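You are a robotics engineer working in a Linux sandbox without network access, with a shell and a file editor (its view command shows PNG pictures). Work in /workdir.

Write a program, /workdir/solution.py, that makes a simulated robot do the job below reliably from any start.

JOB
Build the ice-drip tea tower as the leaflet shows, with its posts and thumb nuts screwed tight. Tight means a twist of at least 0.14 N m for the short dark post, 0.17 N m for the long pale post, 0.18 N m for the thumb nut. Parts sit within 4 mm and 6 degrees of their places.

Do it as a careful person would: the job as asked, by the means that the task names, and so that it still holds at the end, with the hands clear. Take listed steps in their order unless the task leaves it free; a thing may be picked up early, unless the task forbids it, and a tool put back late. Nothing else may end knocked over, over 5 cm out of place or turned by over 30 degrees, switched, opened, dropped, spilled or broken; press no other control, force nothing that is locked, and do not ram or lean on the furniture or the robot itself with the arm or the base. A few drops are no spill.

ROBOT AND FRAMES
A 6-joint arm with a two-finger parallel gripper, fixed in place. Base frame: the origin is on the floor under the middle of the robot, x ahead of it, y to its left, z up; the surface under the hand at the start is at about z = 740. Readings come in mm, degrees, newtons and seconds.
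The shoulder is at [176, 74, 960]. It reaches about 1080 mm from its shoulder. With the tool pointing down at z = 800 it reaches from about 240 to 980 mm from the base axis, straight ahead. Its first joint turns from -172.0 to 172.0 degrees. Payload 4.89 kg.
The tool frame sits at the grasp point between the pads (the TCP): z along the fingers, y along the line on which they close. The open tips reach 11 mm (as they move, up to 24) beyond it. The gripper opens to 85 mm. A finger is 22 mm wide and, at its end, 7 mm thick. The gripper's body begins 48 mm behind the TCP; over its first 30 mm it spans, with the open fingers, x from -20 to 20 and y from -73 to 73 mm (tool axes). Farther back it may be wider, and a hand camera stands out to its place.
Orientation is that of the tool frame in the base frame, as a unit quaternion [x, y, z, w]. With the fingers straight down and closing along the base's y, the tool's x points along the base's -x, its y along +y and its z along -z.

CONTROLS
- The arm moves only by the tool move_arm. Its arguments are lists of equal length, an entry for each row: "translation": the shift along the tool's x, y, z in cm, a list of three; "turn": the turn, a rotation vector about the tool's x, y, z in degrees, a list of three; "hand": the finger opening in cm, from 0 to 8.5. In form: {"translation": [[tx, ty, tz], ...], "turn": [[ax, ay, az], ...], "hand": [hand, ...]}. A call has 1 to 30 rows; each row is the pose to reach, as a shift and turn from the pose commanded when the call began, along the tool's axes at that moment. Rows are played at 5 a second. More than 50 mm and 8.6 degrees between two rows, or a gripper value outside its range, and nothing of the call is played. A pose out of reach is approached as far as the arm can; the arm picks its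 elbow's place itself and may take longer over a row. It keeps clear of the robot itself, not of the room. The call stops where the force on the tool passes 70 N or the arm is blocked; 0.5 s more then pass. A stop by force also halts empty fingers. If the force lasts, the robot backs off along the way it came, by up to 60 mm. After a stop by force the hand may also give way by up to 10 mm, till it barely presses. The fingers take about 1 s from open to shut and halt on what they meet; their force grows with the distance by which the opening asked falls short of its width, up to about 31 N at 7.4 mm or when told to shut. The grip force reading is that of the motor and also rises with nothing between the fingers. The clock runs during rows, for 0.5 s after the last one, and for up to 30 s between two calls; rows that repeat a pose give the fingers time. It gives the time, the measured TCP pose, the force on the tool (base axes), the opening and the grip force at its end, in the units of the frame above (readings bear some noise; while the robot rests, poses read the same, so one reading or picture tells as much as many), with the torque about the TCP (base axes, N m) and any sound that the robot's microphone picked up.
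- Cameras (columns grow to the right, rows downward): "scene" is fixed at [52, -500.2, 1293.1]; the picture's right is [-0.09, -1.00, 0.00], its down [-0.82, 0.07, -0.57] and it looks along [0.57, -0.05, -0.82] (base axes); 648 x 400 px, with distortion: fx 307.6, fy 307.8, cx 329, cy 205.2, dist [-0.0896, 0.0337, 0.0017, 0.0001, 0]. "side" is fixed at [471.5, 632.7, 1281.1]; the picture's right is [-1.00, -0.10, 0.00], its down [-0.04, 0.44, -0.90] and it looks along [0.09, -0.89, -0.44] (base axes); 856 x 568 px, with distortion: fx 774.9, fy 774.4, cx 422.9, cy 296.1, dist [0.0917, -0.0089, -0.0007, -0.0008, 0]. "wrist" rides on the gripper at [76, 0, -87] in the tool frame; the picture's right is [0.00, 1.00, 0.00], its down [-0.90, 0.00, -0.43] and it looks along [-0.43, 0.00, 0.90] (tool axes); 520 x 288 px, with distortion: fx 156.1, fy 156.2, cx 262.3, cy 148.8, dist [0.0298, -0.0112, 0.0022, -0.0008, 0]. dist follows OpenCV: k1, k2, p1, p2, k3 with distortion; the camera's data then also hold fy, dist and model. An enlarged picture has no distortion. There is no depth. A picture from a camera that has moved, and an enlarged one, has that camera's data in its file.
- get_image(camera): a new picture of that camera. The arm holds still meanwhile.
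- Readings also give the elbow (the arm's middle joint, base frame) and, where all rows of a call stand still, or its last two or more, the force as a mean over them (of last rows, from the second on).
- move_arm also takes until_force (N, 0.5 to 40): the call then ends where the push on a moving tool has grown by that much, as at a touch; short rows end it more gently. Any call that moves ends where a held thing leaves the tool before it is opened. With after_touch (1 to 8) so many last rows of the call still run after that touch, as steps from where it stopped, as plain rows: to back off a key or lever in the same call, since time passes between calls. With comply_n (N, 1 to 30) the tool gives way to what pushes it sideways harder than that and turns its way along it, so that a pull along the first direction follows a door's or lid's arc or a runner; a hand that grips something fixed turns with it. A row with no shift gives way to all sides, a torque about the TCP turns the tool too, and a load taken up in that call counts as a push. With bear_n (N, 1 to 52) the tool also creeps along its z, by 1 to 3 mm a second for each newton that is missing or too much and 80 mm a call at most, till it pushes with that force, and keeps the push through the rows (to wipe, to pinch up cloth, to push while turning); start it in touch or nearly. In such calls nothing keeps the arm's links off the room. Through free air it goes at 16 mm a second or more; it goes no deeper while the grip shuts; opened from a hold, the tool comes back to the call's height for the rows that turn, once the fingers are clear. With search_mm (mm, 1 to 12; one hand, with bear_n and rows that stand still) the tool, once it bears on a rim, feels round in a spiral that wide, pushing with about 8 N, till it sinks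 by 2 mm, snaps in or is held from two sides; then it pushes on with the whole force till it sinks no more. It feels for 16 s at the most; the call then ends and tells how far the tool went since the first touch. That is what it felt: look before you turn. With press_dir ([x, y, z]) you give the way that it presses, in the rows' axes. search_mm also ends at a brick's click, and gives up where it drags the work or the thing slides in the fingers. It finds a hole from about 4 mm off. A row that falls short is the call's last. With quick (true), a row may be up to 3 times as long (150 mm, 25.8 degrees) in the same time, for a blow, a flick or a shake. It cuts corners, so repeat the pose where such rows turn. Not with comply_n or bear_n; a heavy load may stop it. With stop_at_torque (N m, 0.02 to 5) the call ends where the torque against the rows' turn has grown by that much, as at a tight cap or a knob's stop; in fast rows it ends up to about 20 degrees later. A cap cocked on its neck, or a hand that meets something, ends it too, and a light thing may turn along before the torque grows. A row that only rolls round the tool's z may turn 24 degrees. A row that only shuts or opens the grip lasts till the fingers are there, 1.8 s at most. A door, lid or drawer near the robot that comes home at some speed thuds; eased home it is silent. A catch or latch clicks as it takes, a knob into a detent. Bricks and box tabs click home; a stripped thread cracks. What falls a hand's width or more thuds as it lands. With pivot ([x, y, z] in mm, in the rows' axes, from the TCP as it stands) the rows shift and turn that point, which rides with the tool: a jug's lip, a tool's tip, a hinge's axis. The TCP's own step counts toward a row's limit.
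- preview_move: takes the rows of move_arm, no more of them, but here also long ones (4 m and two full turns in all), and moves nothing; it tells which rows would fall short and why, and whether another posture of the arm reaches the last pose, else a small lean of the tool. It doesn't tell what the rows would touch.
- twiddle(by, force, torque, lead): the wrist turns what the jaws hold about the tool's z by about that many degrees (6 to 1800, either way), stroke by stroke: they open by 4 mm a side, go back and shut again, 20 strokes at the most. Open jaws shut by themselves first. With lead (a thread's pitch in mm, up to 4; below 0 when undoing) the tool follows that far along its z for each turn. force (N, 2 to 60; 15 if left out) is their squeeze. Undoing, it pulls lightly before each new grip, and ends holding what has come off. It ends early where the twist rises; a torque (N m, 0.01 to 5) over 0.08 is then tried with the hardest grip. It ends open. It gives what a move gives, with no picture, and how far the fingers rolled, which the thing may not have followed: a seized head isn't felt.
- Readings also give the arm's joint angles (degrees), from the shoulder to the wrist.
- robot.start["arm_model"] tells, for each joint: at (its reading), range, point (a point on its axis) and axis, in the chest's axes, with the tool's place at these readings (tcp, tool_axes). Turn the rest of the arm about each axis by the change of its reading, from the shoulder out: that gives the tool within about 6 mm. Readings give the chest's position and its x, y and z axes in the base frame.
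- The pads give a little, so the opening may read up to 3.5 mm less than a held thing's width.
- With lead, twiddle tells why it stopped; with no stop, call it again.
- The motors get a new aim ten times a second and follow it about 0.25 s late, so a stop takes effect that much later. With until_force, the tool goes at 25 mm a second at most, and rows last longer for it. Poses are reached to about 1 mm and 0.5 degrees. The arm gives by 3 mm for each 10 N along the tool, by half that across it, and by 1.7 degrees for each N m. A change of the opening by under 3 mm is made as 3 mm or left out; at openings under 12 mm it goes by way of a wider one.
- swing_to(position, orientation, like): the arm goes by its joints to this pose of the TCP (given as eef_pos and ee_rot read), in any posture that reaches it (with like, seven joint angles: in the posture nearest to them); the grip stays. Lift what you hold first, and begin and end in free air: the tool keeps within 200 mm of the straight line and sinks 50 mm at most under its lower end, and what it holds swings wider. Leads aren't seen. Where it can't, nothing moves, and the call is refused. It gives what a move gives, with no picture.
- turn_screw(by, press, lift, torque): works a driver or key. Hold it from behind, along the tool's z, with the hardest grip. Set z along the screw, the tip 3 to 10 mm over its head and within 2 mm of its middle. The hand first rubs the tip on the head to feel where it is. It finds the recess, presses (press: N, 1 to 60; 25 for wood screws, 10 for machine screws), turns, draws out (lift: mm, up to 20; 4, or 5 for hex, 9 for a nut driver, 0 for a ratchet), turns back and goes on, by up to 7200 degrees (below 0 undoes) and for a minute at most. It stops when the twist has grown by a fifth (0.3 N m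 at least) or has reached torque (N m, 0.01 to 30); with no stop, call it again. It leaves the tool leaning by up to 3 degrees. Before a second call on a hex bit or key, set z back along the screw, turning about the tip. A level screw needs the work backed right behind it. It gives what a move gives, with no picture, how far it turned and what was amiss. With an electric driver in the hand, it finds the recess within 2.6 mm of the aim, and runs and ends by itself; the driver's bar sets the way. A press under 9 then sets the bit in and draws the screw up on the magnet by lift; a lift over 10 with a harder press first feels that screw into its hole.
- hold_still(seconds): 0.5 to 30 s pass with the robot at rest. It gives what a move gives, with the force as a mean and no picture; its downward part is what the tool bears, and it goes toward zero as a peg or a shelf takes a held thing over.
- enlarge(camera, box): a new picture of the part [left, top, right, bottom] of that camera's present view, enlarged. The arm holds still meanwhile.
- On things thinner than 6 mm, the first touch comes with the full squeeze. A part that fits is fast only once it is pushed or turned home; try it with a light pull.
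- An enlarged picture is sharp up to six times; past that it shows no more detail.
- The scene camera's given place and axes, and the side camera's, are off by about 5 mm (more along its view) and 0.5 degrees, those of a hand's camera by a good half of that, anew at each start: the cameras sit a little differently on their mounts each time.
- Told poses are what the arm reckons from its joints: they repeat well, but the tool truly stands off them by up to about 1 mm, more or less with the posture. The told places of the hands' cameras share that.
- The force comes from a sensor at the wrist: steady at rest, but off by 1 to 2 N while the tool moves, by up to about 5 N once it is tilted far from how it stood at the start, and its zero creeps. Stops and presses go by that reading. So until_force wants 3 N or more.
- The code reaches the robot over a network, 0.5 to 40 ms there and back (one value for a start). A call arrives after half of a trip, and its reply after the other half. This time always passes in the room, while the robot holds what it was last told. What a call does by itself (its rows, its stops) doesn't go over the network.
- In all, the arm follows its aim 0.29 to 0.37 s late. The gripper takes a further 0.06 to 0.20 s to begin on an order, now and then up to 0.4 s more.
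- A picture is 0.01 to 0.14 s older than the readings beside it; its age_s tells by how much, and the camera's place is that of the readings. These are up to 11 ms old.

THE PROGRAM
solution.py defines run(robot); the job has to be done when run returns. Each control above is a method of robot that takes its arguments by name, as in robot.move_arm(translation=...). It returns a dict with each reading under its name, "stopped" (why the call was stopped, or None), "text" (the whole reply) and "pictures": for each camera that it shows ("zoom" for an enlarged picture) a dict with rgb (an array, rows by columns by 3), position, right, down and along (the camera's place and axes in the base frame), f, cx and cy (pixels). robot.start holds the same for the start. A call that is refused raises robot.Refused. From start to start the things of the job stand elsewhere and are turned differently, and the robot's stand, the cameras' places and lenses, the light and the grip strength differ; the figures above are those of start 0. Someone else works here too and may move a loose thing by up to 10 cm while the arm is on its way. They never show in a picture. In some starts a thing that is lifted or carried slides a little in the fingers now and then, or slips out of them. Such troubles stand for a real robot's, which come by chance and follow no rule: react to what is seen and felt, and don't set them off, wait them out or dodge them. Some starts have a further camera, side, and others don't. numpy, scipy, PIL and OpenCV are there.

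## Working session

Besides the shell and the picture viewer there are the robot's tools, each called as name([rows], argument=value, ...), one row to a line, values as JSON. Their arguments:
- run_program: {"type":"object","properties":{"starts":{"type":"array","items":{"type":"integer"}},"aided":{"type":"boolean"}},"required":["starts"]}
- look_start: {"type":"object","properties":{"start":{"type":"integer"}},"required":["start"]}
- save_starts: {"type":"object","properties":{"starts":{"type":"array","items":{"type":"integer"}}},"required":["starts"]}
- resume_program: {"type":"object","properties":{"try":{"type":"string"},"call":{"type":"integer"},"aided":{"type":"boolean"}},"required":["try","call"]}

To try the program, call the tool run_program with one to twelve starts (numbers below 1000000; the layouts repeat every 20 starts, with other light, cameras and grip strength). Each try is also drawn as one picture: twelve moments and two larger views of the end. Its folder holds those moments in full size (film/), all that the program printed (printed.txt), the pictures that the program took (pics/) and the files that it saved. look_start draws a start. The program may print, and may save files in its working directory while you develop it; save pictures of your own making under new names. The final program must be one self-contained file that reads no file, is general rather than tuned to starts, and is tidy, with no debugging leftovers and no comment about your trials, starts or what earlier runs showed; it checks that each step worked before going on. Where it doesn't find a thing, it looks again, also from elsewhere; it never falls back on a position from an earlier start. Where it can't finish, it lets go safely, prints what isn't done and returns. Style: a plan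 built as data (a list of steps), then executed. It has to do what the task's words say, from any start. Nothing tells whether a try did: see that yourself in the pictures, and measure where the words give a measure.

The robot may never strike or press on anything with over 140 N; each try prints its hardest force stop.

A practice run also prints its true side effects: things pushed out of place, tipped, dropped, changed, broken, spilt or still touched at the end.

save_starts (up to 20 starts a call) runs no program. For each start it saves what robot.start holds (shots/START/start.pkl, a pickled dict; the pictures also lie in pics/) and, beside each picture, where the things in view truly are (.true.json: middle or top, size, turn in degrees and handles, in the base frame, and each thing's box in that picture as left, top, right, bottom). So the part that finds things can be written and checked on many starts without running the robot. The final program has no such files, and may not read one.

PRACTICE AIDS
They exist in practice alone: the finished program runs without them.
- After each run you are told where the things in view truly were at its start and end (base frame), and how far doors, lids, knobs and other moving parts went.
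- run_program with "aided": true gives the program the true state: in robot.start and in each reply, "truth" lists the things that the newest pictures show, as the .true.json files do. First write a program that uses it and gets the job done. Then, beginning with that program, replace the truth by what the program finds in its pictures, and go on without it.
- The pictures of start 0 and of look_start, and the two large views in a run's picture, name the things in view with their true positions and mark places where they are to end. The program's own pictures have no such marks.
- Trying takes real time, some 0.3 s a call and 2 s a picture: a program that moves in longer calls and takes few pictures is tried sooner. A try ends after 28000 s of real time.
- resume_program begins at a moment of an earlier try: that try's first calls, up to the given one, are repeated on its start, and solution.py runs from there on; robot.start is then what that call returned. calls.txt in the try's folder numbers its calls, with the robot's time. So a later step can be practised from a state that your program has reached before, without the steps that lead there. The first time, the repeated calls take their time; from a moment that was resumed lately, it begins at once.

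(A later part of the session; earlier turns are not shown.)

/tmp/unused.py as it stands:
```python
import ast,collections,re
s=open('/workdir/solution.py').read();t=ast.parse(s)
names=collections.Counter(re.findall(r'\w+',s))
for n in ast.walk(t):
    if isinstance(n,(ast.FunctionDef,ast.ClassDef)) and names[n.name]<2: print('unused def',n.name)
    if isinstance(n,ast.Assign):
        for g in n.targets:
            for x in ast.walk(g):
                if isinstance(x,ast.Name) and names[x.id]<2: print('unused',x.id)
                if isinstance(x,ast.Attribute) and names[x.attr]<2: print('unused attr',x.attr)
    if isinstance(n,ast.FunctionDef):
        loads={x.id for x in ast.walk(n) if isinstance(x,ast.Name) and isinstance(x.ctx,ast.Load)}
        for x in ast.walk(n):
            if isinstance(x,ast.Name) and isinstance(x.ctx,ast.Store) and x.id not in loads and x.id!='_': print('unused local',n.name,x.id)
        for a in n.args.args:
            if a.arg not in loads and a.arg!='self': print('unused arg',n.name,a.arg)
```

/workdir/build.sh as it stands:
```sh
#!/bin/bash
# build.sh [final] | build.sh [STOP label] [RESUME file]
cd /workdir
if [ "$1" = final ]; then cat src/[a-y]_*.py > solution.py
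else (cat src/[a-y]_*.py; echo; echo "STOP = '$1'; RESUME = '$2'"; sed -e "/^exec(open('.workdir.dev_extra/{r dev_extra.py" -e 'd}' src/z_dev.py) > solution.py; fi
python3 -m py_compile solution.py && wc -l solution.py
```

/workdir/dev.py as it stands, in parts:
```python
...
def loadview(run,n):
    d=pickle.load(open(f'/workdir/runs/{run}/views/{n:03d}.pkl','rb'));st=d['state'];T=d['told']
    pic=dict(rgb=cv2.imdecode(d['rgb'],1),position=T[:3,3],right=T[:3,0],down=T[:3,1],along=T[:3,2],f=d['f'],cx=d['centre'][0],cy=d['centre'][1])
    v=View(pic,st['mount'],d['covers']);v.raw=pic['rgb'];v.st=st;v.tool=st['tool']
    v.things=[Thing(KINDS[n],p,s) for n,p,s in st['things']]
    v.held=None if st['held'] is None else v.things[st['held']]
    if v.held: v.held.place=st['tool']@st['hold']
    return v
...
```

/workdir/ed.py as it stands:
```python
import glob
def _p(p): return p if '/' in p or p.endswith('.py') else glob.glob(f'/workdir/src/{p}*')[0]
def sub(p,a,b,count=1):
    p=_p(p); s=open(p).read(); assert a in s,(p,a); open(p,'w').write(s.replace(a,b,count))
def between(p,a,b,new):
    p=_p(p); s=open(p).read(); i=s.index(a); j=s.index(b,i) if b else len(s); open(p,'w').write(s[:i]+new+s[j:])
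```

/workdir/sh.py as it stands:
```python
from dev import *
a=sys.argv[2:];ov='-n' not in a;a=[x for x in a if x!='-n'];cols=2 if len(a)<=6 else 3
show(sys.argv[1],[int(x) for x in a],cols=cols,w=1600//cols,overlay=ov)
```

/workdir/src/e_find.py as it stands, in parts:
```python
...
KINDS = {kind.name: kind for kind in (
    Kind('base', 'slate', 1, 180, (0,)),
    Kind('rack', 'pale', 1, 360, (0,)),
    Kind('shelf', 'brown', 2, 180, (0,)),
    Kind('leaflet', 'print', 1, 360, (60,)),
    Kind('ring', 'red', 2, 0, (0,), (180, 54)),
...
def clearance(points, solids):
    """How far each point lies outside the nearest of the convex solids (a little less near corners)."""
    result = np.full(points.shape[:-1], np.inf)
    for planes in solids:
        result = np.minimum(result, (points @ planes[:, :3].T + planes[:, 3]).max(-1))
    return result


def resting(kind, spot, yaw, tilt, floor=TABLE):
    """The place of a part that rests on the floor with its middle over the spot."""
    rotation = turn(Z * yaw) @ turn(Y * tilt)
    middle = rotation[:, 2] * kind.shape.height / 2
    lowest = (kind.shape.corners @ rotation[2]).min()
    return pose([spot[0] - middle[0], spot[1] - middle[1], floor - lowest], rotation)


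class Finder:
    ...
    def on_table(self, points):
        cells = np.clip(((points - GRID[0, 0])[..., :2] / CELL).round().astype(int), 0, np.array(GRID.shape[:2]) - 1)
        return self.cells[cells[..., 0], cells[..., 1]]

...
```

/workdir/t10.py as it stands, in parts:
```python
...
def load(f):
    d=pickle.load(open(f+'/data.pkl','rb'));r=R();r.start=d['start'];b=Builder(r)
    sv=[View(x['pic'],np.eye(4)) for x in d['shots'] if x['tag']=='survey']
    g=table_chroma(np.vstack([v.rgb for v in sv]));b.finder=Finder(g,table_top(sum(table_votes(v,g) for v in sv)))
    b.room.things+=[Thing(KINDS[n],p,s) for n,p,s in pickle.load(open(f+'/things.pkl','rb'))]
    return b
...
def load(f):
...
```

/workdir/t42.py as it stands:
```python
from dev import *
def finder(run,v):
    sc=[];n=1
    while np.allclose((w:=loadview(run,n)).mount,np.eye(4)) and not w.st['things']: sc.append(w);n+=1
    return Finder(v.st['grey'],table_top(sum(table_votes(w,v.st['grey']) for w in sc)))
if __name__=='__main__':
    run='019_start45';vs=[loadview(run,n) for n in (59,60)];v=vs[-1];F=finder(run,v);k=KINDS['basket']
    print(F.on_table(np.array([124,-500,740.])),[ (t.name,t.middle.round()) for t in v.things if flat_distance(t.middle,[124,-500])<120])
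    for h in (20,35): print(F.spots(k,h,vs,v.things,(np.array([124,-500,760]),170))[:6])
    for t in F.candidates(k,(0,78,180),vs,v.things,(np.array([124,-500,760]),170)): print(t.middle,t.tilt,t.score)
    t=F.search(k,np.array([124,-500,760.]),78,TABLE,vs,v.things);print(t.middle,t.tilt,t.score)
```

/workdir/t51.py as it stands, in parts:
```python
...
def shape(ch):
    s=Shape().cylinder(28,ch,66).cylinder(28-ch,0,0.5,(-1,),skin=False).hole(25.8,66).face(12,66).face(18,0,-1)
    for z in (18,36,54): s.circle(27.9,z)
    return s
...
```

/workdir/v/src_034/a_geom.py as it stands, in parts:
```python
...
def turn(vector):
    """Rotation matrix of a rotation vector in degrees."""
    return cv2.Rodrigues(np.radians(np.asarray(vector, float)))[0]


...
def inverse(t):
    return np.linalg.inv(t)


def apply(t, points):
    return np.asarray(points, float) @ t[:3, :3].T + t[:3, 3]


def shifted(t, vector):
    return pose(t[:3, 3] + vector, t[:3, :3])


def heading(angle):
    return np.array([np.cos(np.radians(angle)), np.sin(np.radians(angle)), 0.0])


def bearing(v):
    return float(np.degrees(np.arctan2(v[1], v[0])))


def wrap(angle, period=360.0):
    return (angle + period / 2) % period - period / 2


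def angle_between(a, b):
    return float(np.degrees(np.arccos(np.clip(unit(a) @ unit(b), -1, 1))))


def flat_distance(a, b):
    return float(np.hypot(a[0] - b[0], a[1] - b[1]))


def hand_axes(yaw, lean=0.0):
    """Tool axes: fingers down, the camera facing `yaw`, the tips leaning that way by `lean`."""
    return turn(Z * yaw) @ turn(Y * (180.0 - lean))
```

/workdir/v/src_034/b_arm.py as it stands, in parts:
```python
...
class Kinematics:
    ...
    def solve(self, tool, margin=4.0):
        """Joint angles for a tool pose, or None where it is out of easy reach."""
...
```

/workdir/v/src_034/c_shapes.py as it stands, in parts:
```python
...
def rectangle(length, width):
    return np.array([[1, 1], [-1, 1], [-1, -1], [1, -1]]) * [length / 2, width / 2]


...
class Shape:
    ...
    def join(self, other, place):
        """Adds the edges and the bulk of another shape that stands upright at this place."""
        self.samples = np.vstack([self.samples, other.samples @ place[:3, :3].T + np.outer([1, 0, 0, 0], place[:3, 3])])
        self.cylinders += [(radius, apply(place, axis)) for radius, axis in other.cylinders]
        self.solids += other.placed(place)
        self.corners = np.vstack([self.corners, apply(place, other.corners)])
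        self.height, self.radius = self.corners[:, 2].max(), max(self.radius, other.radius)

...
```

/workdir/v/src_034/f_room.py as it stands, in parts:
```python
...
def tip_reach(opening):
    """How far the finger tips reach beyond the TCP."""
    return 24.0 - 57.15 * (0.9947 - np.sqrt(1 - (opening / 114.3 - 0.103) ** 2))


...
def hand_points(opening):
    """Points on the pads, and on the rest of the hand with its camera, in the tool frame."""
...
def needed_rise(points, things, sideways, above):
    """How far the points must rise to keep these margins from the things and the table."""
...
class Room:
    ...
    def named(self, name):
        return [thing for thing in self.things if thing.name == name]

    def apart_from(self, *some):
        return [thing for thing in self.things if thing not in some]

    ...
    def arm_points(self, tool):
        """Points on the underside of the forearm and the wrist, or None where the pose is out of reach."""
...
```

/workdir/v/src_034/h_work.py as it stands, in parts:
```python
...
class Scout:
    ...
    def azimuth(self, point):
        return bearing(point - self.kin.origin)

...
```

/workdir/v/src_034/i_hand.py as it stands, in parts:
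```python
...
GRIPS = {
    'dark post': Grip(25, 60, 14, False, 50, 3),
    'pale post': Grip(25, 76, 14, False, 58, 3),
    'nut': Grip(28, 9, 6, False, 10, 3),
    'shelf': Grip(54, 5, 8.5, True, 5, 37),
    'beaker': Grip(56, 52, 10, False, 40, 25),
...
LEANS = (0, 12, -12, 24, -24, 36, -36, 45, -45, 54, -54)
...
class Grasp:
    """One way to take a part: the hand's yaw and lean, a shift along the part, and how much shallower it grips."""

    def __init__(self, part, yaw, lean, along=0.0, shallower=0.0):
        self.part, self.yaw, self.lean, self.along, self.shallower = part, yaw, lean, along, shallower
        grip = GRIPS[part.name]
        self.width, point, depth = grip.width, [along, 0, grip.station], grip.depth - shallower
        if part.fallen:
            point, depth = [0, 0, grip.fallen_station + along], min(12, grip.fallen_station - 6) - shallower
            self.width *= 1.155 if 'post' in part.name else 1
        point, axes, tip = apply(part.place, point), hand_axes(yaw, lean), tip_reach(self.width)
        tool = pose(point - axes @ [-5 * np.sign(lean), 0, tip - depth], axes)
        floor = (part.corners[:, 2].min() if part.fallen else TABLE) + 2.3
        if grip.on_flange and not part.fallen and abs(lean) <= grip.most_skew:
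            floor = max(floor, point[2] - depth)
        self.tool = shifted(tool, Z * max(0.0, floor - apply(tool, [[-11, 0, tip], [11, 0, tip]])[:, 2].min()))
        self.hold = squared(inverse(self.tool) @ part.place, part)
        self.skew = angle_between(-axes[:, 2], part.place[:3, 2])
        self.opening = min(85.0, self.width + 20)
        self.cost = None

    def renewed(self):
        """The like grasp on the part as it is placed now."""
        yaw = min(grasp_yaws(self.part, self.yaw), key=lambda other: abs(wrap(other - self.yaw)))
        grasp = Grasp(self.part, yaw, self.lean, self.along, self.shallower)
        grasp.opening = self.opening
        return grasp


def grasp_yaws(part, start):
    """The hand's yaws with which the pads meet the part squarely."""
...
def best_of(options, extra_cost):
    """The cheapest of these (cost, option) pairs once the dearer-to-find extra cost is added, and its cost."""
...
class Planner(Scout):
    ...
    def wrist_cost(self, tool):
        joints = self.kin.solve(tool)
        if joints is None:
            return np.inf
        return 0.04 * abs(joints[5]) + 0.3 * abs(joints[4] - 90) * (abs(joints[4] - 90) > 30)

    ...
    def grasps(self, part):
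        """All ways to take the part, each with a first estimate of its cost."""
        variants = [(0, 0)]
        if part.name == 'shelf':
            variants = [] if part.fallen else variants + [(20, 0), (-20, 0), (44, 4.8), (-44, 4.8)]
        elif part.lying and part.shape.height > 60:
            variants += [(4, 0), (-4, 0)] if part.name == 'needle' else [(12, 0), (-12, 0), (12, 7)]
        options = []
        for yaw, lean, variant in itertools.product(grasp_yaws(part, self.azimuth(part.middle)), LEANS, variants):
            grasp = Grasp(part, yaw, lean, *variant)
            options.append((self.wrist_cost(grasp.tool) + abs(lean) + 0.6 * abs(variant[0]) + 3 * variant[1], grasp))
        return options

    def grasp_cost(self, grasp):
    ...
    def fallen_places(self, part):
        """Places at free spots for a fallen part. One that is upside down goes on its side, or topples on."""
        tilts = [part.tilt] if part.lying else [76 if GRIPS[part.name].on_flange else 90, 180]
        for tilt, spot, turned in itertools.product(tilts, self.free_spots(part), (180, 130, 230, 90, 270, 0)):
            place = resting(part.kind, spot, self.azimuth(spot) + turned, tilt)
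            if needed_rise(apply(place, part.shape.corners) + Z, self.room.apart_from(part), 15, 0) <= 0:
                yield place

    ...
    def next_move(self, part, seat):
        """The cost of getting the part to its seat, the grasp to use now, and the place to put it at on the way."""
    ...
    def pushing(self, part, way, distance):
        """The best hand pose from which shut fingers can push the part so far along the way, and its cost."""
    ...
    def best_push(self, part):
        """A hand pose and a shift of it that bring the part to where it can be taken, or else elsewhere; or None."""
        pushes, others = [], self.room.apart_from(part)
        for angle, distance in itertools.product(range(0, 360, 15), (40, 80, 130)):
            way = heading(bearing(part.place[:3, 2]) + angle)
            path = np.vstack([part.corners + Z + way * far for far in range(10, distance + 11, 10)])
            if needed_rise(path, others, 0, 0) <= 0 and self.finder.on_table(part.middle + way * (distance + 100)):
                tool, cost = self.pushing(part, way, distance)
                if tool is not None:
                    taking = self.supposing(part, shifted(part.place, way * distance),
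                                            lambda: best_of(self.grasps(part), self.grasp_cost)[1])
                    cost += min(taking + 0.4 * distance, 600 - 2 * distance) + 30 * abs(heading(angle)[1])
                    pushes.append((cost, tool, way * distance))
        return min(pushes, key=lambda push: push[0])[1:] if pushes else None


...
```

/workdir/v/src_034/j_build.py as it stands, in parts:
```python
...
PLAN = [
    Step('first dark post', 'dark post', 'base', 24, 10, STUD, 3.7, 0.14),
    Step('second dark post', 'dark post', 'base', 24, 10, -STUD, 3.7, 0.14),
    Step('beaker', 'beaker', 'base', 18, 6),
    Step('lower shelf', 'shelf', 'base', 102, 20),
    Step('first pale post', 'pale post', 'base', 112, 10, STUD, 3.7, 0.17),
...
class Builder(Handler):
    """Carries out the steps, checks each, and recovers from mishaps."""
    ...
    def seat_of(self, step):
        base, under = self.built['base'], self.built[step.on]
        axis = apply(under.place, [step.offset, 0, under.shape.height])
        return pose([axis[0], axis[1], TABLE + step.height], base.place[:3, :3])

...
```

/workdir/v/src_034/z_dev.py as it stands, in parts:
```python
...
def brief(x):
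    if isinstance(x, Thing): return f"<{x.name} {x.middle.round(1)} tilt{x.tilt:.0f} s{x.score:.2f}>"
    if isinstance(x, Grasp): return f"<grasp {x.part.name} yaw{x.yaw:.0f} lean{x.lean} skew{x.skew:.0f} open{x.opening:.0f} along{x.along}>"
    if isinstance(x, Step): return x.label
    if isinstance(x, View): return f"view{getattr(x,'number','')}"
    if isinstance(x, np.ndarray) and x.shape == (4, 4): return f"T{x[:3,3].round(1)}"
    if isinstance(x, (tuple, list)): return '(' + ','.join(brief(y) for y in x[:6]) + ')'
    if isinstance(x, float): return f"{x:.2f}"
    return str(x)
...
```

View /workdir/v/a.png

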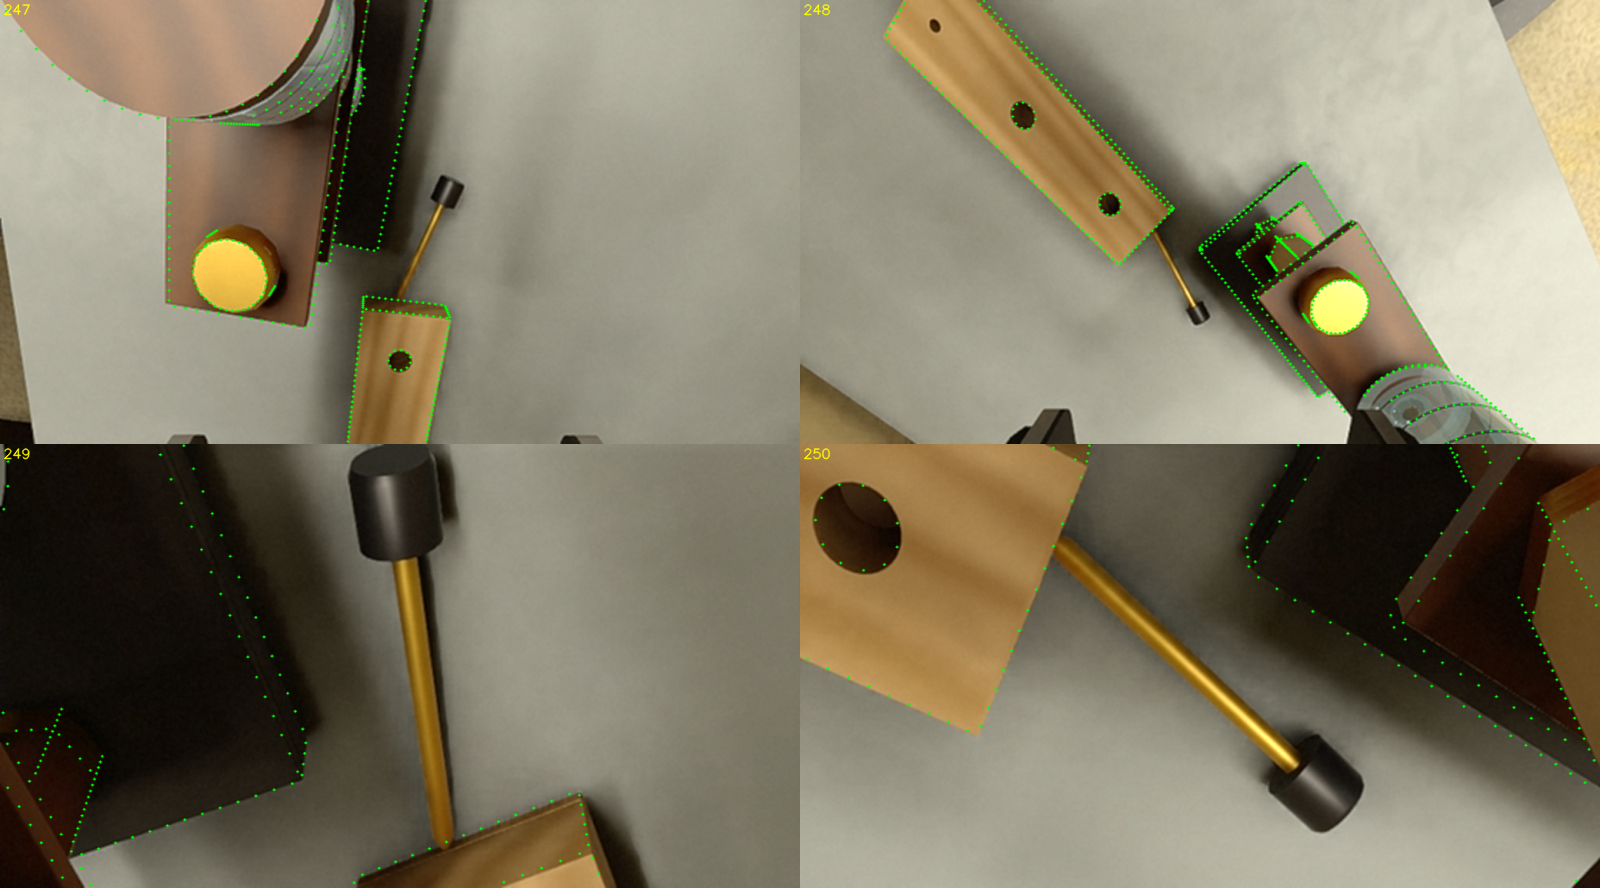

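```bash
cd /workdir; cat t10.py | head -30; cat t58.py; python3 sh.py 035_start126 173 174 175 176
```

```text
from dev import *
class R: pass
def load(f):
    d=pickle.load(open(f+'/data.pkl','rb'));r=R();r.start=d['start'];b=Builder(r)
    sv=[View(x['pic'],np.eye(4)) for x in d['shots'] if x['tag']=='survey']
    g=table_chroma(np.vstack([v.rgb for v in sv]));b.finder=Finder(g,table_top(sum(table_votes(v,g) for v in sv)))
    b.room.things+=[Thing(KINDS[n],p,s) for n,p,s in pickle.load(open(f+'/things.pkl','rb'))]
    return b
def why(b,g):
    if b.kin.solve(g.tool) is None: return 'ik'
    pads,body=(apply(g.tool,p) for p in hand_points(round(g.width+12)))
    o=[]
    for t in b.room.things:
        if t is g.part:
            if needed_rise(body,[t],2,2)>0:o.append('self')
        else:
            if needed_rise(body,[t],2.5,6)>0:o.append('b:'+t.name)
            if needed_rise(pads,[t],2.5,.5)>0:o.append('p:'+t.name)
    if len(o)>10:o=['table']
    if b.room.arm_rise(g.tool,b.room.things)>0:o.append('arm')
    if b.kin.solve(b.lifted(g.tool,g.width+12,g.part,g.hold)) is None:o.append('liftik')
    return ','.join(o) or 'OK'
if __name__=='__main__':
  for f,n in (('21','dark post'),('25','dark post'),('35','leaf funnel'),('32','shelf'),('32','ice funnel'),('36','ice funnel'),('37','leaf funnel'),('39','nut')):
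    b=load('runs/006_start'+f)
    for p in b.room.named(n):
        az=b.azimuth(p.middle)
        print(f,n,'r',round(flat_distance(p.middle,b.kin.origin)),'axis rel',round(wrap(bearing(p.place[:3,2 if n!='shelf' else 0])-az)),[(round(wrap(g.yaw-az)),g.lean,round(g.skew),why(b,g)) for c,g in b.grasps(p,58)][:14 if n!='nut' else 3])

_load=load
from t42 import *
run='033_start126';vs=[loadview(run,n) for n in (91,92)];v=vs[-1];F=finder(run,v);k=KINDS['shelf'];t0=time.time()
print([(t.middle.round(1),round(t.tilt),round(t.score,2)) for t in F.locate(k,vs,v.things,(np.array([653.4,-448.2,769.1]),170))],time.time()-t0)
vs=[loadview(run,n) for n in range(93,106)];vs=[w for w in vs if w.tool[2,3]>1050];th=list(v.things);t0=time.time()
d=F.inventory(vs,th,[k],LIKELY);print(len(vs),[(t.middle.round(1),round(t.tilt),round(t.score,2)) for t in th[len(v.things):]+d],time.time()-t0)
```

View /workdir/v/a.png

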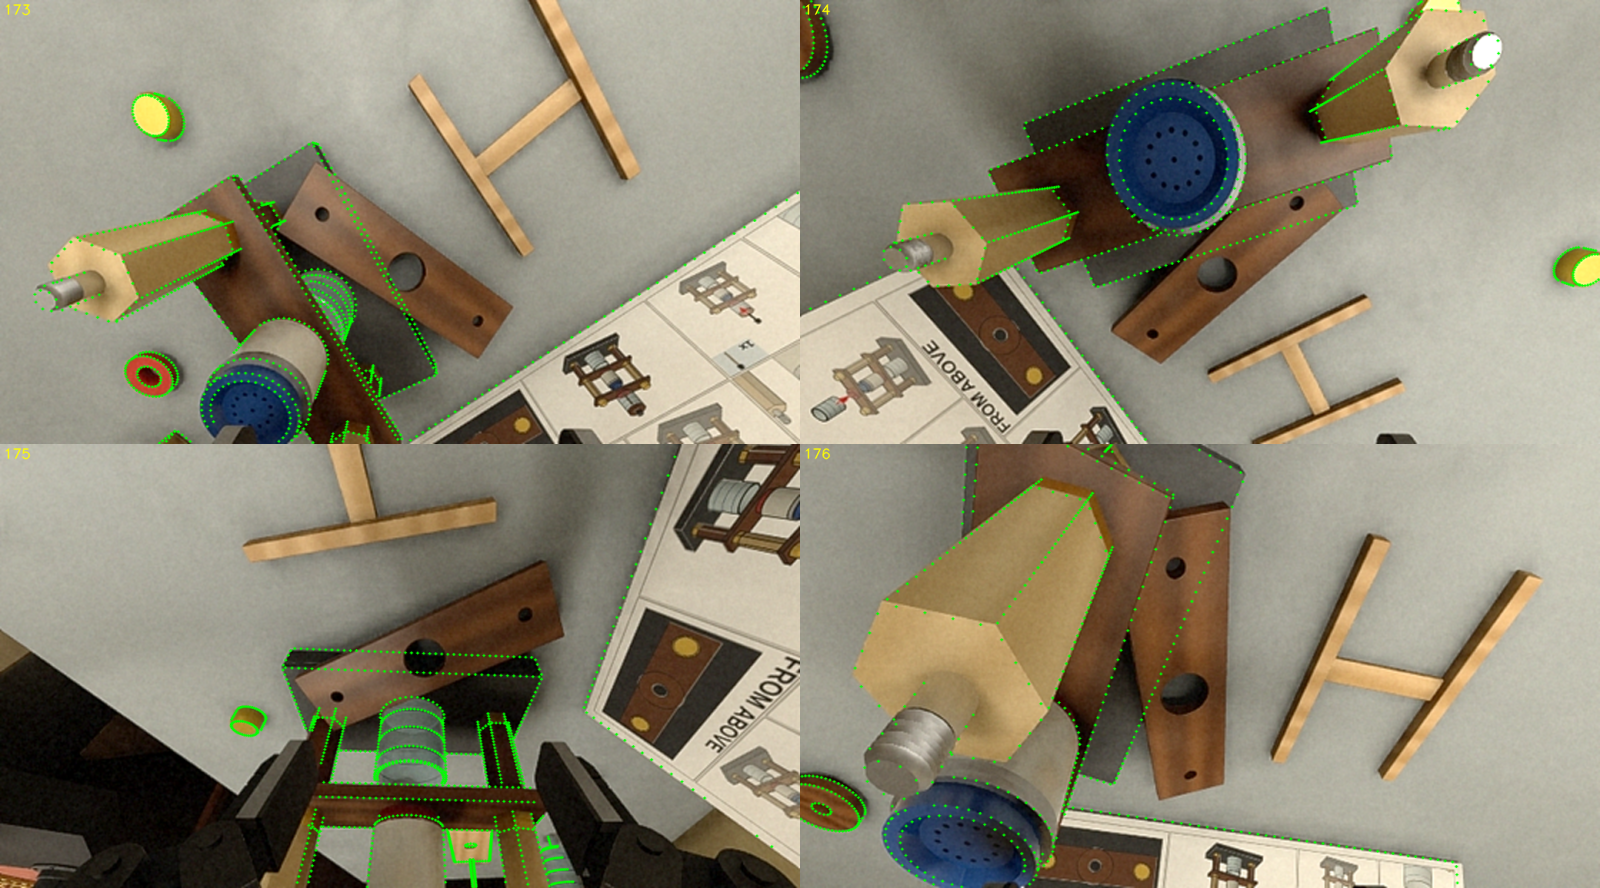

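```bash
cd /workdir; cat t42.py | head -20; cat > t60.py <<'EOF'
from t42 import *
class R: pass
def builder(run,n,name,guess):
    v=loadview(run,n);r=R();r.start=pickle.load(open(f'runs/{run}/start.pkl','rb'));b=Builder(r)
    b.finder=finder(run,v);b.room.things+=v.things;b.built={k:v.things[i] for k,i in v.st['built'].items()}
    c=[t for t in v.things if t.name==name and t not in b.built.values() and flat_distance(t.middle,guess)<30]
    return b,c[0]
CASES=[('035_start155',252,'needle',(574,-524)),('035_start126',180,'shelf',(663,-439))]
def why(b,tool,op,part,carried=False):
    if b.kin.solve(tool) is None: return 'ik'
    pads,body=(apply(tool,p) for p in hand_points(round(op)));arm=b.room.arm_points(tool);o=[]
    if needed_rise(body,[],2.5,6)>0 or needed_rise(pads,[],2.5,.5)>0: return 'table'
    for t in b.room.things:
        if t is part:
            if not carried and needed_rise(body,[t],2,2)>0:o.append('self')
        else:
            if needed_rise(body,[t],2.5,6)>0:o.append('b:'+t.name)
            if needed_rise(pads,[t],2.5,.5)>0:o.append('p:'+t.name)
            if needed_rise(arm,[t],12.5,10.5)>0:o.append('a:'+t.name)
    return ','.join(dict.fromkeys(o)) or 'OK'
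if __name__=='__main__':
  for run,n,name,g in CASES:
    for k in range(n,n+20):
        try: b,p=builder(run,k,name,g);break
        except IndexError: pass
    else:
        sf=sorted(glob.glob(f'runs/{run}/views/*.pkl'));print('none');continue
    print(run,k,p.middle,p.tilt,'axis',bearing(p.place[:3,2]),'az',b.azimuth(p.middle),'away',bearing(p.middle-b.built['base'].middle))
    for c,g in b.grasps(p):
        if abs(g.along) in (0,44) and g.lean in (0,24,-24,45,-45): print('  ',round(g.yaw),g.lean,g.along,why(b,g.tool,g.width+12,p))
    others=b.room.apart_from(p)
    for a in range(0,360,15):
        way=heading(bearing(p.place[:3,2])+a);path=np.vstack([p.corners+Z+way*far for far in range(10,51,10)])
        print(round(wrap(bearing(way))),[t.name for t in others if needed_rise(path,[t],0,0)>0],b.pushing(p,way,40)[1])
EOF
python3 t60.py
```

```text
from dev import *
def finder(run,v):
    sc=[];n=1
    while np.allclose((w:=loadview(run,n)).mount,np.eye(4)) and not w.st['things']: sc.append(w);n+=1
    return Finder(v.st['grey'],table_top(sum(table_votes(w,v.st['grey']) for w in sc)))
if __name__=='__main__':
    run='019_start45';vs=[loadview(run,n) for n in (59,60)];v=vs[-1];F=finder(run,v);k=KINDS['basket']
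    print(F.on_table(np.array([124,-500,740.])),[ (t.name,t.middle.round()) for t in v.things if flat_distance(t.middle,[124,-500])<120])
    for h in (20,35): print(F.spots(k,h,vs,v.things,(np.array([124,-500,760]),170))[:6])
    for t in F.candidates(k,(0,78,180),vs,v.things,(np.array([124,-500,760]),170)): print(t.middle,t.tilt,t.score)
    t=F.search(k,np.array([124,-500,760.]),78,TABLE,vs,v.things);print(t.middle,t.tilt,t.score)
035_start155 252 [ 573.87 -524.48  747.09] 86.08418931422487 axis 32.87041213629508 az -45.57995301528554 away -91.56453803941784
   33 0 0 a:ring,a:lid,a:pale post,a:ice funnel,a:shelf,a:nut
   33 24 0 b:shelf,a:pale post,a:shelf,a:nut
   33 -24 0 a:ring,a:lid,a:pale post,a:nut,a:ice funnel,a:shelf
   33 45 0 b:base,b:rack,b:shelf
   33 -45 0 a:ring,a:lid,a:pale post,a:nut,a:ice funnel,a:basket,a:leaf funnel,a:plate,a:shelf
   213 0 0 a:ring,a:lid,a:pale post,a:ice funnel,a:shelf,a:nut
   213 24 0 a:ring,a:lid,a:pale post,a:nut,a:ice funnel,a:shelf
   213 -24 0 b:shelf,a:pale post,a:shelf,a:nut
   213 45 0 a:ring,a:lid,a:pale post,a:nut,a:ice funnel,a:basket,a:leaf funnel,a:plate,a:shelf
   213 -45 0 b:base,b:shelf
33 [] inf
48 [] inf
63 [] inf
78 ['base'] inf
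93 ['base'] 67.02614271489242
108 ['base'] 73.70562628977048
123 ['base'] 46.14125518081881
138 ['base', 'rack'] 38.634603014128906
153 ['base', 'rack'] 32.09815397227294
168 ['base', 'rack'] 20.363791319382603
-177 ['base', 'rack'] 20.179165498266464
-162 ['rack'] 26.496350910770133
-147 ['rack'] 51.60805727077291
-132 ['rack'] 53.414485079733424
-117 ['rack'] inf
-102 ['rack'] inf
-87 ['rack'] inf
-72 ['rack'] inf
-57 ['rack'] inf
-42 ['rack'] inf
-27 [] inf
-12 [] inf
3 [] inf
18 [] inf
035_start126 198 [ 663.29 -439.1   763.55] 16.4293784457141 axis 33.1116925625248 az -36.044225286517516 away 25.484590021586772
   148 0 0 p:base,b:shelf,b:ring,b:plate,a:pale post,b:beaker,b:basket,b:leaf funnel
   148 0 44 b:shelf,p:shelf,b:ring,p:ring,b:plate,p:plate,b:beaker,p:beaker,b:basket,p:basket,b:leaf funnel,p:leaf funnel
   148 0 -44 p:base,b:shelf
   148 24 0 p:base,b:shelf
   148 24 44 b:shelf,p:shelf,b:ring,p:ring,b:plate,p:plate,b:beaker,p:beaker,b:basket,p:basket,b:leaf funnel,p:leaf funnel
   148 24 -44 p:base,b:leaflet
   148 -24 0 p:base,b:shelf,p:shelf,b:ring,b:plate,b:pale post,a:pale post,b:beaker,p:beaker,b:basket,p:basket,b:leaf funnel
   148 -24 44 b:shelf,p:shelf,b:ring,p:ring,b:plate,p:plate,b:dark post,b:pale post,a:pale post,b:beaker,p:beaker,b:basket,p:basket,b:leaf funnel,p:leaf funnel
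   148 -24 -44 p:base,b:shelf,b:ring,b:plate,a:pale post,b:basket,b:leaf funnel
   148 45 0 ik
   148 45 44 ik
   148 45 -44 ik
   148 -45 0 p:base,b:shelf,p:shelf,b:ring,b:plate,b:dark post,b:pale post,a:pale post,b:beaker,p:beaker,b:basket,p:basket,b:leaf funnel,p:leaf funnel
   148 -45 44 p:base,b:shelf,p:shelf,b:ring,p:ring,b:plate,p:plate,b:dark post,b:pale post,b:beaker,p:beaker,b:basket,p:basket,b:leaf funnel,p:leaf funnel
   148 -45 -44 b:base,p:base,b:shelf,b:ring,b:plate,b:dark post,b:pale post,a:pale post,b:beaker,b:basket,b:leaf funnel
   328 0 0 p:base,b:shelf,b:ring,b:plate,b:pale post,a:pale post,b:beaker,b:basket,b:leaf funnel
   328 0 44 b:shelf,p:shelf,b:ring,p:ring,b:plate,p:plate,b:pale post,b:beaker,p:beaker,b:basket,p:basket,b:leaf funnel,p:leaf funnel
   328 0 -44 p:base,b:shelf
   328 24 0 p:base,b:shelf,p:shelf,b:ring,b:plate,b:dark post,b:pale post,a:pale post,b:beaker,p:beaker,b:basket,p:basket,b:leaf funnel
   328 24 44 b:shelf,p:shelf,b:ring,p:ring,b:plate,p:plate,b:dark post,b:pale post,a:pale post,b:beaker,p:beaker,b:basket,p:basket,b:leaf funnel,p:leaf funnel
   328 24 -44 p:base,b:shelf,b:ring,b:plate,b:dark post,b:pale post,a:pale post,b:basket,b:leaf funnel
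   328 -24 0 p:base,b:shelf
   328 -24 44 b:shelf,p:shelf,b:ring,p:ring,b:plate,p:plate,b:beaker,p:beaker,b:basket,p:basket,b:leaf funnel,p:leaf funnel
   328 -24 -44 p:base
   328 45 0 b:base,p:base,b:shelf,p:shelf,b:ring,b:plate,b:dark post,b:pale post,a:pale post,b:beaker,p:beaker,b:basket,p:basket,b:leaf funnel,p:leaf funnel
   328 45 44 p:base,b:shelf,p:shelf,b:ring,p:ring,b:plate,p:plate,b:dark post,b:pale post,b:beaker,p:beaker,b:basket,p:basket,b:leaf funnel,p:leaf funnel
   328 45 -44 b:base,p:base,b:shelf,b:ring,b:plate,b:dark post,b:pale post,a:pale post,b:beaker,b:basket,b:leaf funnel,self
   328 -45 0 ik
   328 -45 44 ik
   328 -45 -44 ik
33 ['shelf'] inf
48 ['shelf'] inf
63 ['shelf'] inf
78 ['shelf'] inf
93 ['shelf', 'dark post', 'pale post'] inf
108 ['shelf', 'dark post', 'pale post'] inf
123 ['shelf', 'dark post', 'pale post'] inf
138 ['shelf', 'dark post', 'pale post'] inf
153 ['shelf', 'dark post', 'pale post'] inf
168 ['base', 'shelf', 'dark post', 'pale post'] inf
-177 ['base', 'shelf', 'dark post', 'pale post'] 55.54638736858454
-162 ['base', 'shelf', 'dark post', 'pale post'] 34.044935593211065
-147 ['shelf', 'dark post', 'pale post'] 21.484874690232484
-132 ['shelf', 'dark post', 'pale post'] 21.101921745208116
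-117 ['shelf'] 20.558315749610806
-102 ['shelf'] 33.339992671378425
-87 ['shelf', 'beaker'] 33.99696414491143
-72 ['shelf', 'ring', 'plate', 'beaker', 'basket', 'leaf funnel'] 15.624889967007327
-57 ['shelf', 'ring', 'plate', 'beaker', 'basket', 'leaf funnel'] 64.53107082615952
-42 ['shelf'] 89.77121676194628
-27 ['shelf'] inf
-12 ['shelf'] inf
3 ['shelf'] inf
18 ['shelf'] inf
```

```bash
cd /workdir; python3 - <<'EOF'
from ed import *
sub('i_hand','''    """One way to take a part: the hand's yaw and lean, a shift along the part, and how much shallower it grips."""

    def __init__(self, part, yaw, lean, along=0.0, shallower=0.0):
        self.part, self.yaw, self.lean, self.along, self.shallower = part, yaw, lean, along, shallower
''','''    """One way to take a part.

    The hand has a yaw and a lean. It may be shifted along the part, grip shallower, or be rolled about the part's axis.
    """

    def __init__(self, part, yaw, lean, along=0.0, shallower=0.0, roll=0.0):
        self.part, self.yaw, self.lean = part, yaw, lean
        self.variant = along, shallower, roll
''')
sub('i_hand','''        point, axes, tip = apply(part.place, point), hand_axes(yaw, lean), tip_reach(self.width)
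''','''        point, tip = apply(part.place, point), tip_reach(self.width)
        axes = turn(part.place[:3, 2] * roll) @ hand_axes(yaw, lean)
''')
sub('i_hand','''        self.tool = shifted(tool, Z * max(0.0, floor - apply(tool, [[-11, 0, tip], [11, 0, tip]])[:, 2].min()))
''','''        tips = apply(tool, np.c_[rectangle(22, self.width + 28), np.full(4, tip)])
        self.tool = shifted(tool, Z * max(0.0, floor - tips[:, 2].min()))
''')
sub('i_hand','''Grasp(self.part, yaw, self.lean, self.along, self.shallower)''','''Grasp(self.part, yaw, self.lean, *self.variant)''')
sub('i_hand','''        variants = [(0, 0)]
        if part.name == 'shelf':
            variants = [] if part.fallen else variants + [(20, 0), (-20, 0), (44, 4.8), (-44, 4.8)]
        elif part.lying and part.shape.height > 60:
            variants += [(4, 0), (-4, 0)] if part.name == 'needle' else [(12, 0), (-12, 0), (12, 7)]
        options = []
        for yaw, lean, variant in itertools.product(grasp_yaws(part, self.azimuth(part.middle)), LEANS, variants):
            grasp = Grasp(part, yaw, lean, *variant)
            options.append((self.wrist_cost(grasp.tool) + abs(lean) + 0.6 * abs(variant[0]) + 3 * variant[1], grasp))
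        return options
''','''        variants, rolls = [(0, 0)], [0]
        if part.name == 'shelf':
            variants += [(20, 0), (-20, 0), (44, 4.8), (-44, 4.8), (70, 4.8), (-70, 4.8)]
        elif part.lying and part.shape.height > 60:
            variants += [(4, 0), (-4, 0)] if part.name == 'needle' else [(12, 0), (-12, 0), (12, 7)]
        if part.lying and not part.kind.symmetry:
            rolls += [12, -12] + [24, -24] * (part.shape.radius > 23)
        yaws, options = grasp_yaws(part, self.azimuth(part.middle)), []
        for yaw, lean, (along, shallower), roll in itertools.product(yaws, LEANS, variants, rolls):
            grasp = Grasp(part, yaw, lean, along, shallower, roll)
            oddness = abs(lean) + 0.6 * abs(along) + 3 * max(0, abs(along) - 44) + 3 * shallower + 7 * abs(roll)
            options.append((self.wrist_cost(grasp.tool) + oddness, grasp))
        return [] if part.name == 'shelf' and part.fallen else options
''')
sub('i_hand','''        tilts = [part.tilt] if part.lying else [76 if GRIPS[part.name].on_flange else 90, 180]
''','''        tilts = [part.tilt] if part.tilt < 100 else [76 if GRIPS[part.name].on_flange else 90, 180]
''')
sub('i_hand','''        pushes, others = [], self.room.apart_from(part)
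''','''        pushes, bulk = [], [solid for thing in self.room.apart_from(part) for solid in thing.solids]
''')
sub('i_hand','''            if needed_rise(path, others, 0, 0) <= 0 and self.finder''','''            if clearance(path, bulk).min() > -1 and self.finder''')
sub('z_dev','along{x.along}','var{x.variant}')
EOF
cat > t61.py <<'EOF'
from t60 import *
for run,n,name,g in CASES+[('035_start141',199,'nut',(611,-226))]:
    for k in range(n,n+20):
        try: b,p=builder(run,k,name,g);break
        except IndexError: pass
    step=[s for s in PLAN if s.label not in b.built][0];t0=time.time()
    c,gr,pl=b.next_move(p,b.seat_of(step))
    print(run,step.label,round(p.tilt),c,gr and (round(gr.yaw),gr.lean,gr.variant,round(gr.skew),gr.opening,gr.hold[:3,3]),None if pl is None else (pl[:3,3],angle_between(pl[:3,2],Z)),time.time()-t0)
    r=b.best_push(p);print('  push',r and (r[0][:3,3],r[0][:3,2],r[1]),time.time()-t0)
EOF
python3 t61.py; sed -n 30,60p t10.py
```

```text
_load=load
def load(f):
    S=sorted(glob.glob(f+'/state_*.pkl'),key=lambda p:int(p.split('_')[-1][:-4]))
    if not S: return _load(f)
    class R: pass
    r=R();r.start=pickle.load(open(f+'/start.pkl','rb'));b=Builder(r);st=pickle.load(open(S[0],'rb'))
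    b.room.things+=[Thing(KINDS[n],p,s) for n,p,s in st['things']]
    b.finder=Finder(st['grey'],np.unpackbits(st['cells'])[:GRID[...,0].size].reshape(GRID.shape[:2])>0)
    return bTraceback (most recent call last):
  File "/workdir/t61.py", line 7, in <module>
    c,gr,pl=b.next_move(p,b.seat_of(step))
            ~~~~~~~~~~~^^^^^^^^^^^^^^^^^^^
  File "/workdir/src/i_hand.py", line 211, in next_move
    grasp, cost = self.direct_grasp(part, seat)
                  ~~~~~~~~~~~~~~~~~^^^^^^^^^^^^
  File "/workdir/src/i_hand.py", line 159, in direct_grasp
    options = [(cost + grasp.skew, grasp) for cost, grasp in self.grasps(part)]
                                                             ~~~~~~~~~~~^^^^^^
  File "/workdir/src/i_hand.py", line 133, in grasps
    rolls += [12, -12] + [24, -24] * (part.shape.radius > 23)
                         ~~~~~~~~~~^~~~~~~~~~~~~~~~~~~~~~~~~~
TypeError: can't multiply sequence by non-int of type 'numpy.bool'
```

```bash
cd /workdir; python3 - <<'EOF'
from ed import *
sub('i_hand','''            rolls += [12, -12] + [24, -24] * (part.shape.radius > 23)
''','''            rolls += [12, -12] if part.shape.radius < 23 else [12, -12, 24, -24]
''')
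EOF
python3 t61.py
```

```text
035_start155 needle 86 353.3782167704712 (213, -24, (0, 0, 12), 110, 40, array([-92.44,   0.  ,  -9.42])) (array([ 231.66, -729.53,  744.17]), 86.08418931422487) 13.12218189239502
  push None 17.335739135742188
035_start126 upper shelf 16 194.601017883157 (328, 0, (-70, 4.8, 0), 16, 66, array([70.06, -0.  , 12.69])) None 1.6244065761566162
  push (array([ 545.87, -313.07,  768.45]), array([-0.43, -0.48, -0.77]), array([ 29.78, -26.71,   0.  ])) 11.698720216751099
035_start141 second nut 115 223.5823920153638 (337, 12, (0, 0, 0), 103, 48, array([-14.73,   0.  ,  17.41])) (array([ 627.91, -223.11,  754.2 ]), 90.0) 3.574280023574829
  push (array([ 584.53, -215.26,  767.  ]), array([ 0., -0., -1.]), array([ 36.88, -15.5 ,   0.  ])) 12.766261339187622
```

```bash
cd /workdir; cat > t62.py <<'EOF'
from t10 import *
# parts that have come to rest near the tower: is there a grasp, or else a push
rng=np.random.default_rng(int(sys.argv[1]));runs=[r for r in sorted(glob.glob('runs/0[23][35]_*')) if glob.glob(r+'/state_*')]
T=time.time();n=collections.Counter()
while time.time()-T<float(sys.argv[2]):
    step=PLAN[rng.integers(len(PLAN))];k=KINDS[step.name];tl=k.tilts+k.rare_tilts;tilt=tl[rng.integers(len(tl))]
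    if k.name=='needle': tilt=85
    if 'post' in k.name: tilt=90
    run=runs[rng.integers(len(runs))];b=load(run);b.built['base']=b.room.named('base')[0]
    for s in PLAN:
        if s is step: break
        p=[p for p in b.room.named(s.name) if p not in b.built.values()][0];p.place=b.seat_of(s);b.built[s.label]=p
    part=[p for p in b.room.named(step.name) if p not in b.built.values()][0];m0=part.middle
    for _ in range(40):
        c=m0+(b.built['base'].middle-m0)*rng.uniform(0,1)+np.r_[rng.normal(0,35,2),0]
        place=resting(part.kind,c,rng.uniform(0,360),tilt)
        pts=apply(place,np.vstack([part.shape.corners,part.shape.samples[::3,0]]))
        if needed_rise(pts+Z,b.room.apart_from(part),1,0)>0 or not b.finder.on_table(c): continue
        part.place=place
        g,cost=best_of(b.grasps(part),b.grasp_cost)
        if g is not None: n['roll' if g.variant[2] else 'grasp']+=1;break
        near=min(b.room.apart_from(part),key=lambda t:clearance(part.corners,t.solids).min())
        r=b.best_push(part);n['push' if r else 'none']+=1
        if r is None: print(run,step.label,tilt,f'r{flat_distance(c,b.kin.origin):.0f}',near.name,f'{clearance(part.corners,near.solids).min():.0f}',apply(inverse(b.built['base'].place),c)[:2].round(),flush=True)
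        break
print(n)
EOF
(python3 t62.py 1 240 > v/t62a.txt 2>&1 &); python3 t62.py 2 240; sleep 12; cat v/t62a.txt
```

```text
runs/033_start120 needle 85 r668 rack 6 [-190.  -35.]
runs/023_start119 needle 85 r579 rack 3 [-134.   11.]
runs/035_start141 upper ring 180 r723 base 5 [-64. -84.]
Counter({'grasp': 331, 'push': 15, 'roll': 6, 'none': 3})
runs/035_start155 needle 85 r696 rack 11 [-175.  -52.]
Counter({'grasp': 308, 'push': 18, 'roll': 6, 'none': 1})
```

```bash
cd /workdir; awk 'length>120{print FILENAME":"FNR": "length}' src/[a-y]_*.py; ./build.sh final; python3 /tmp/unused.py; touch inject.on; ./build.sh
```

```text
2110 solution.py
unused def run
2251 solution.py
```

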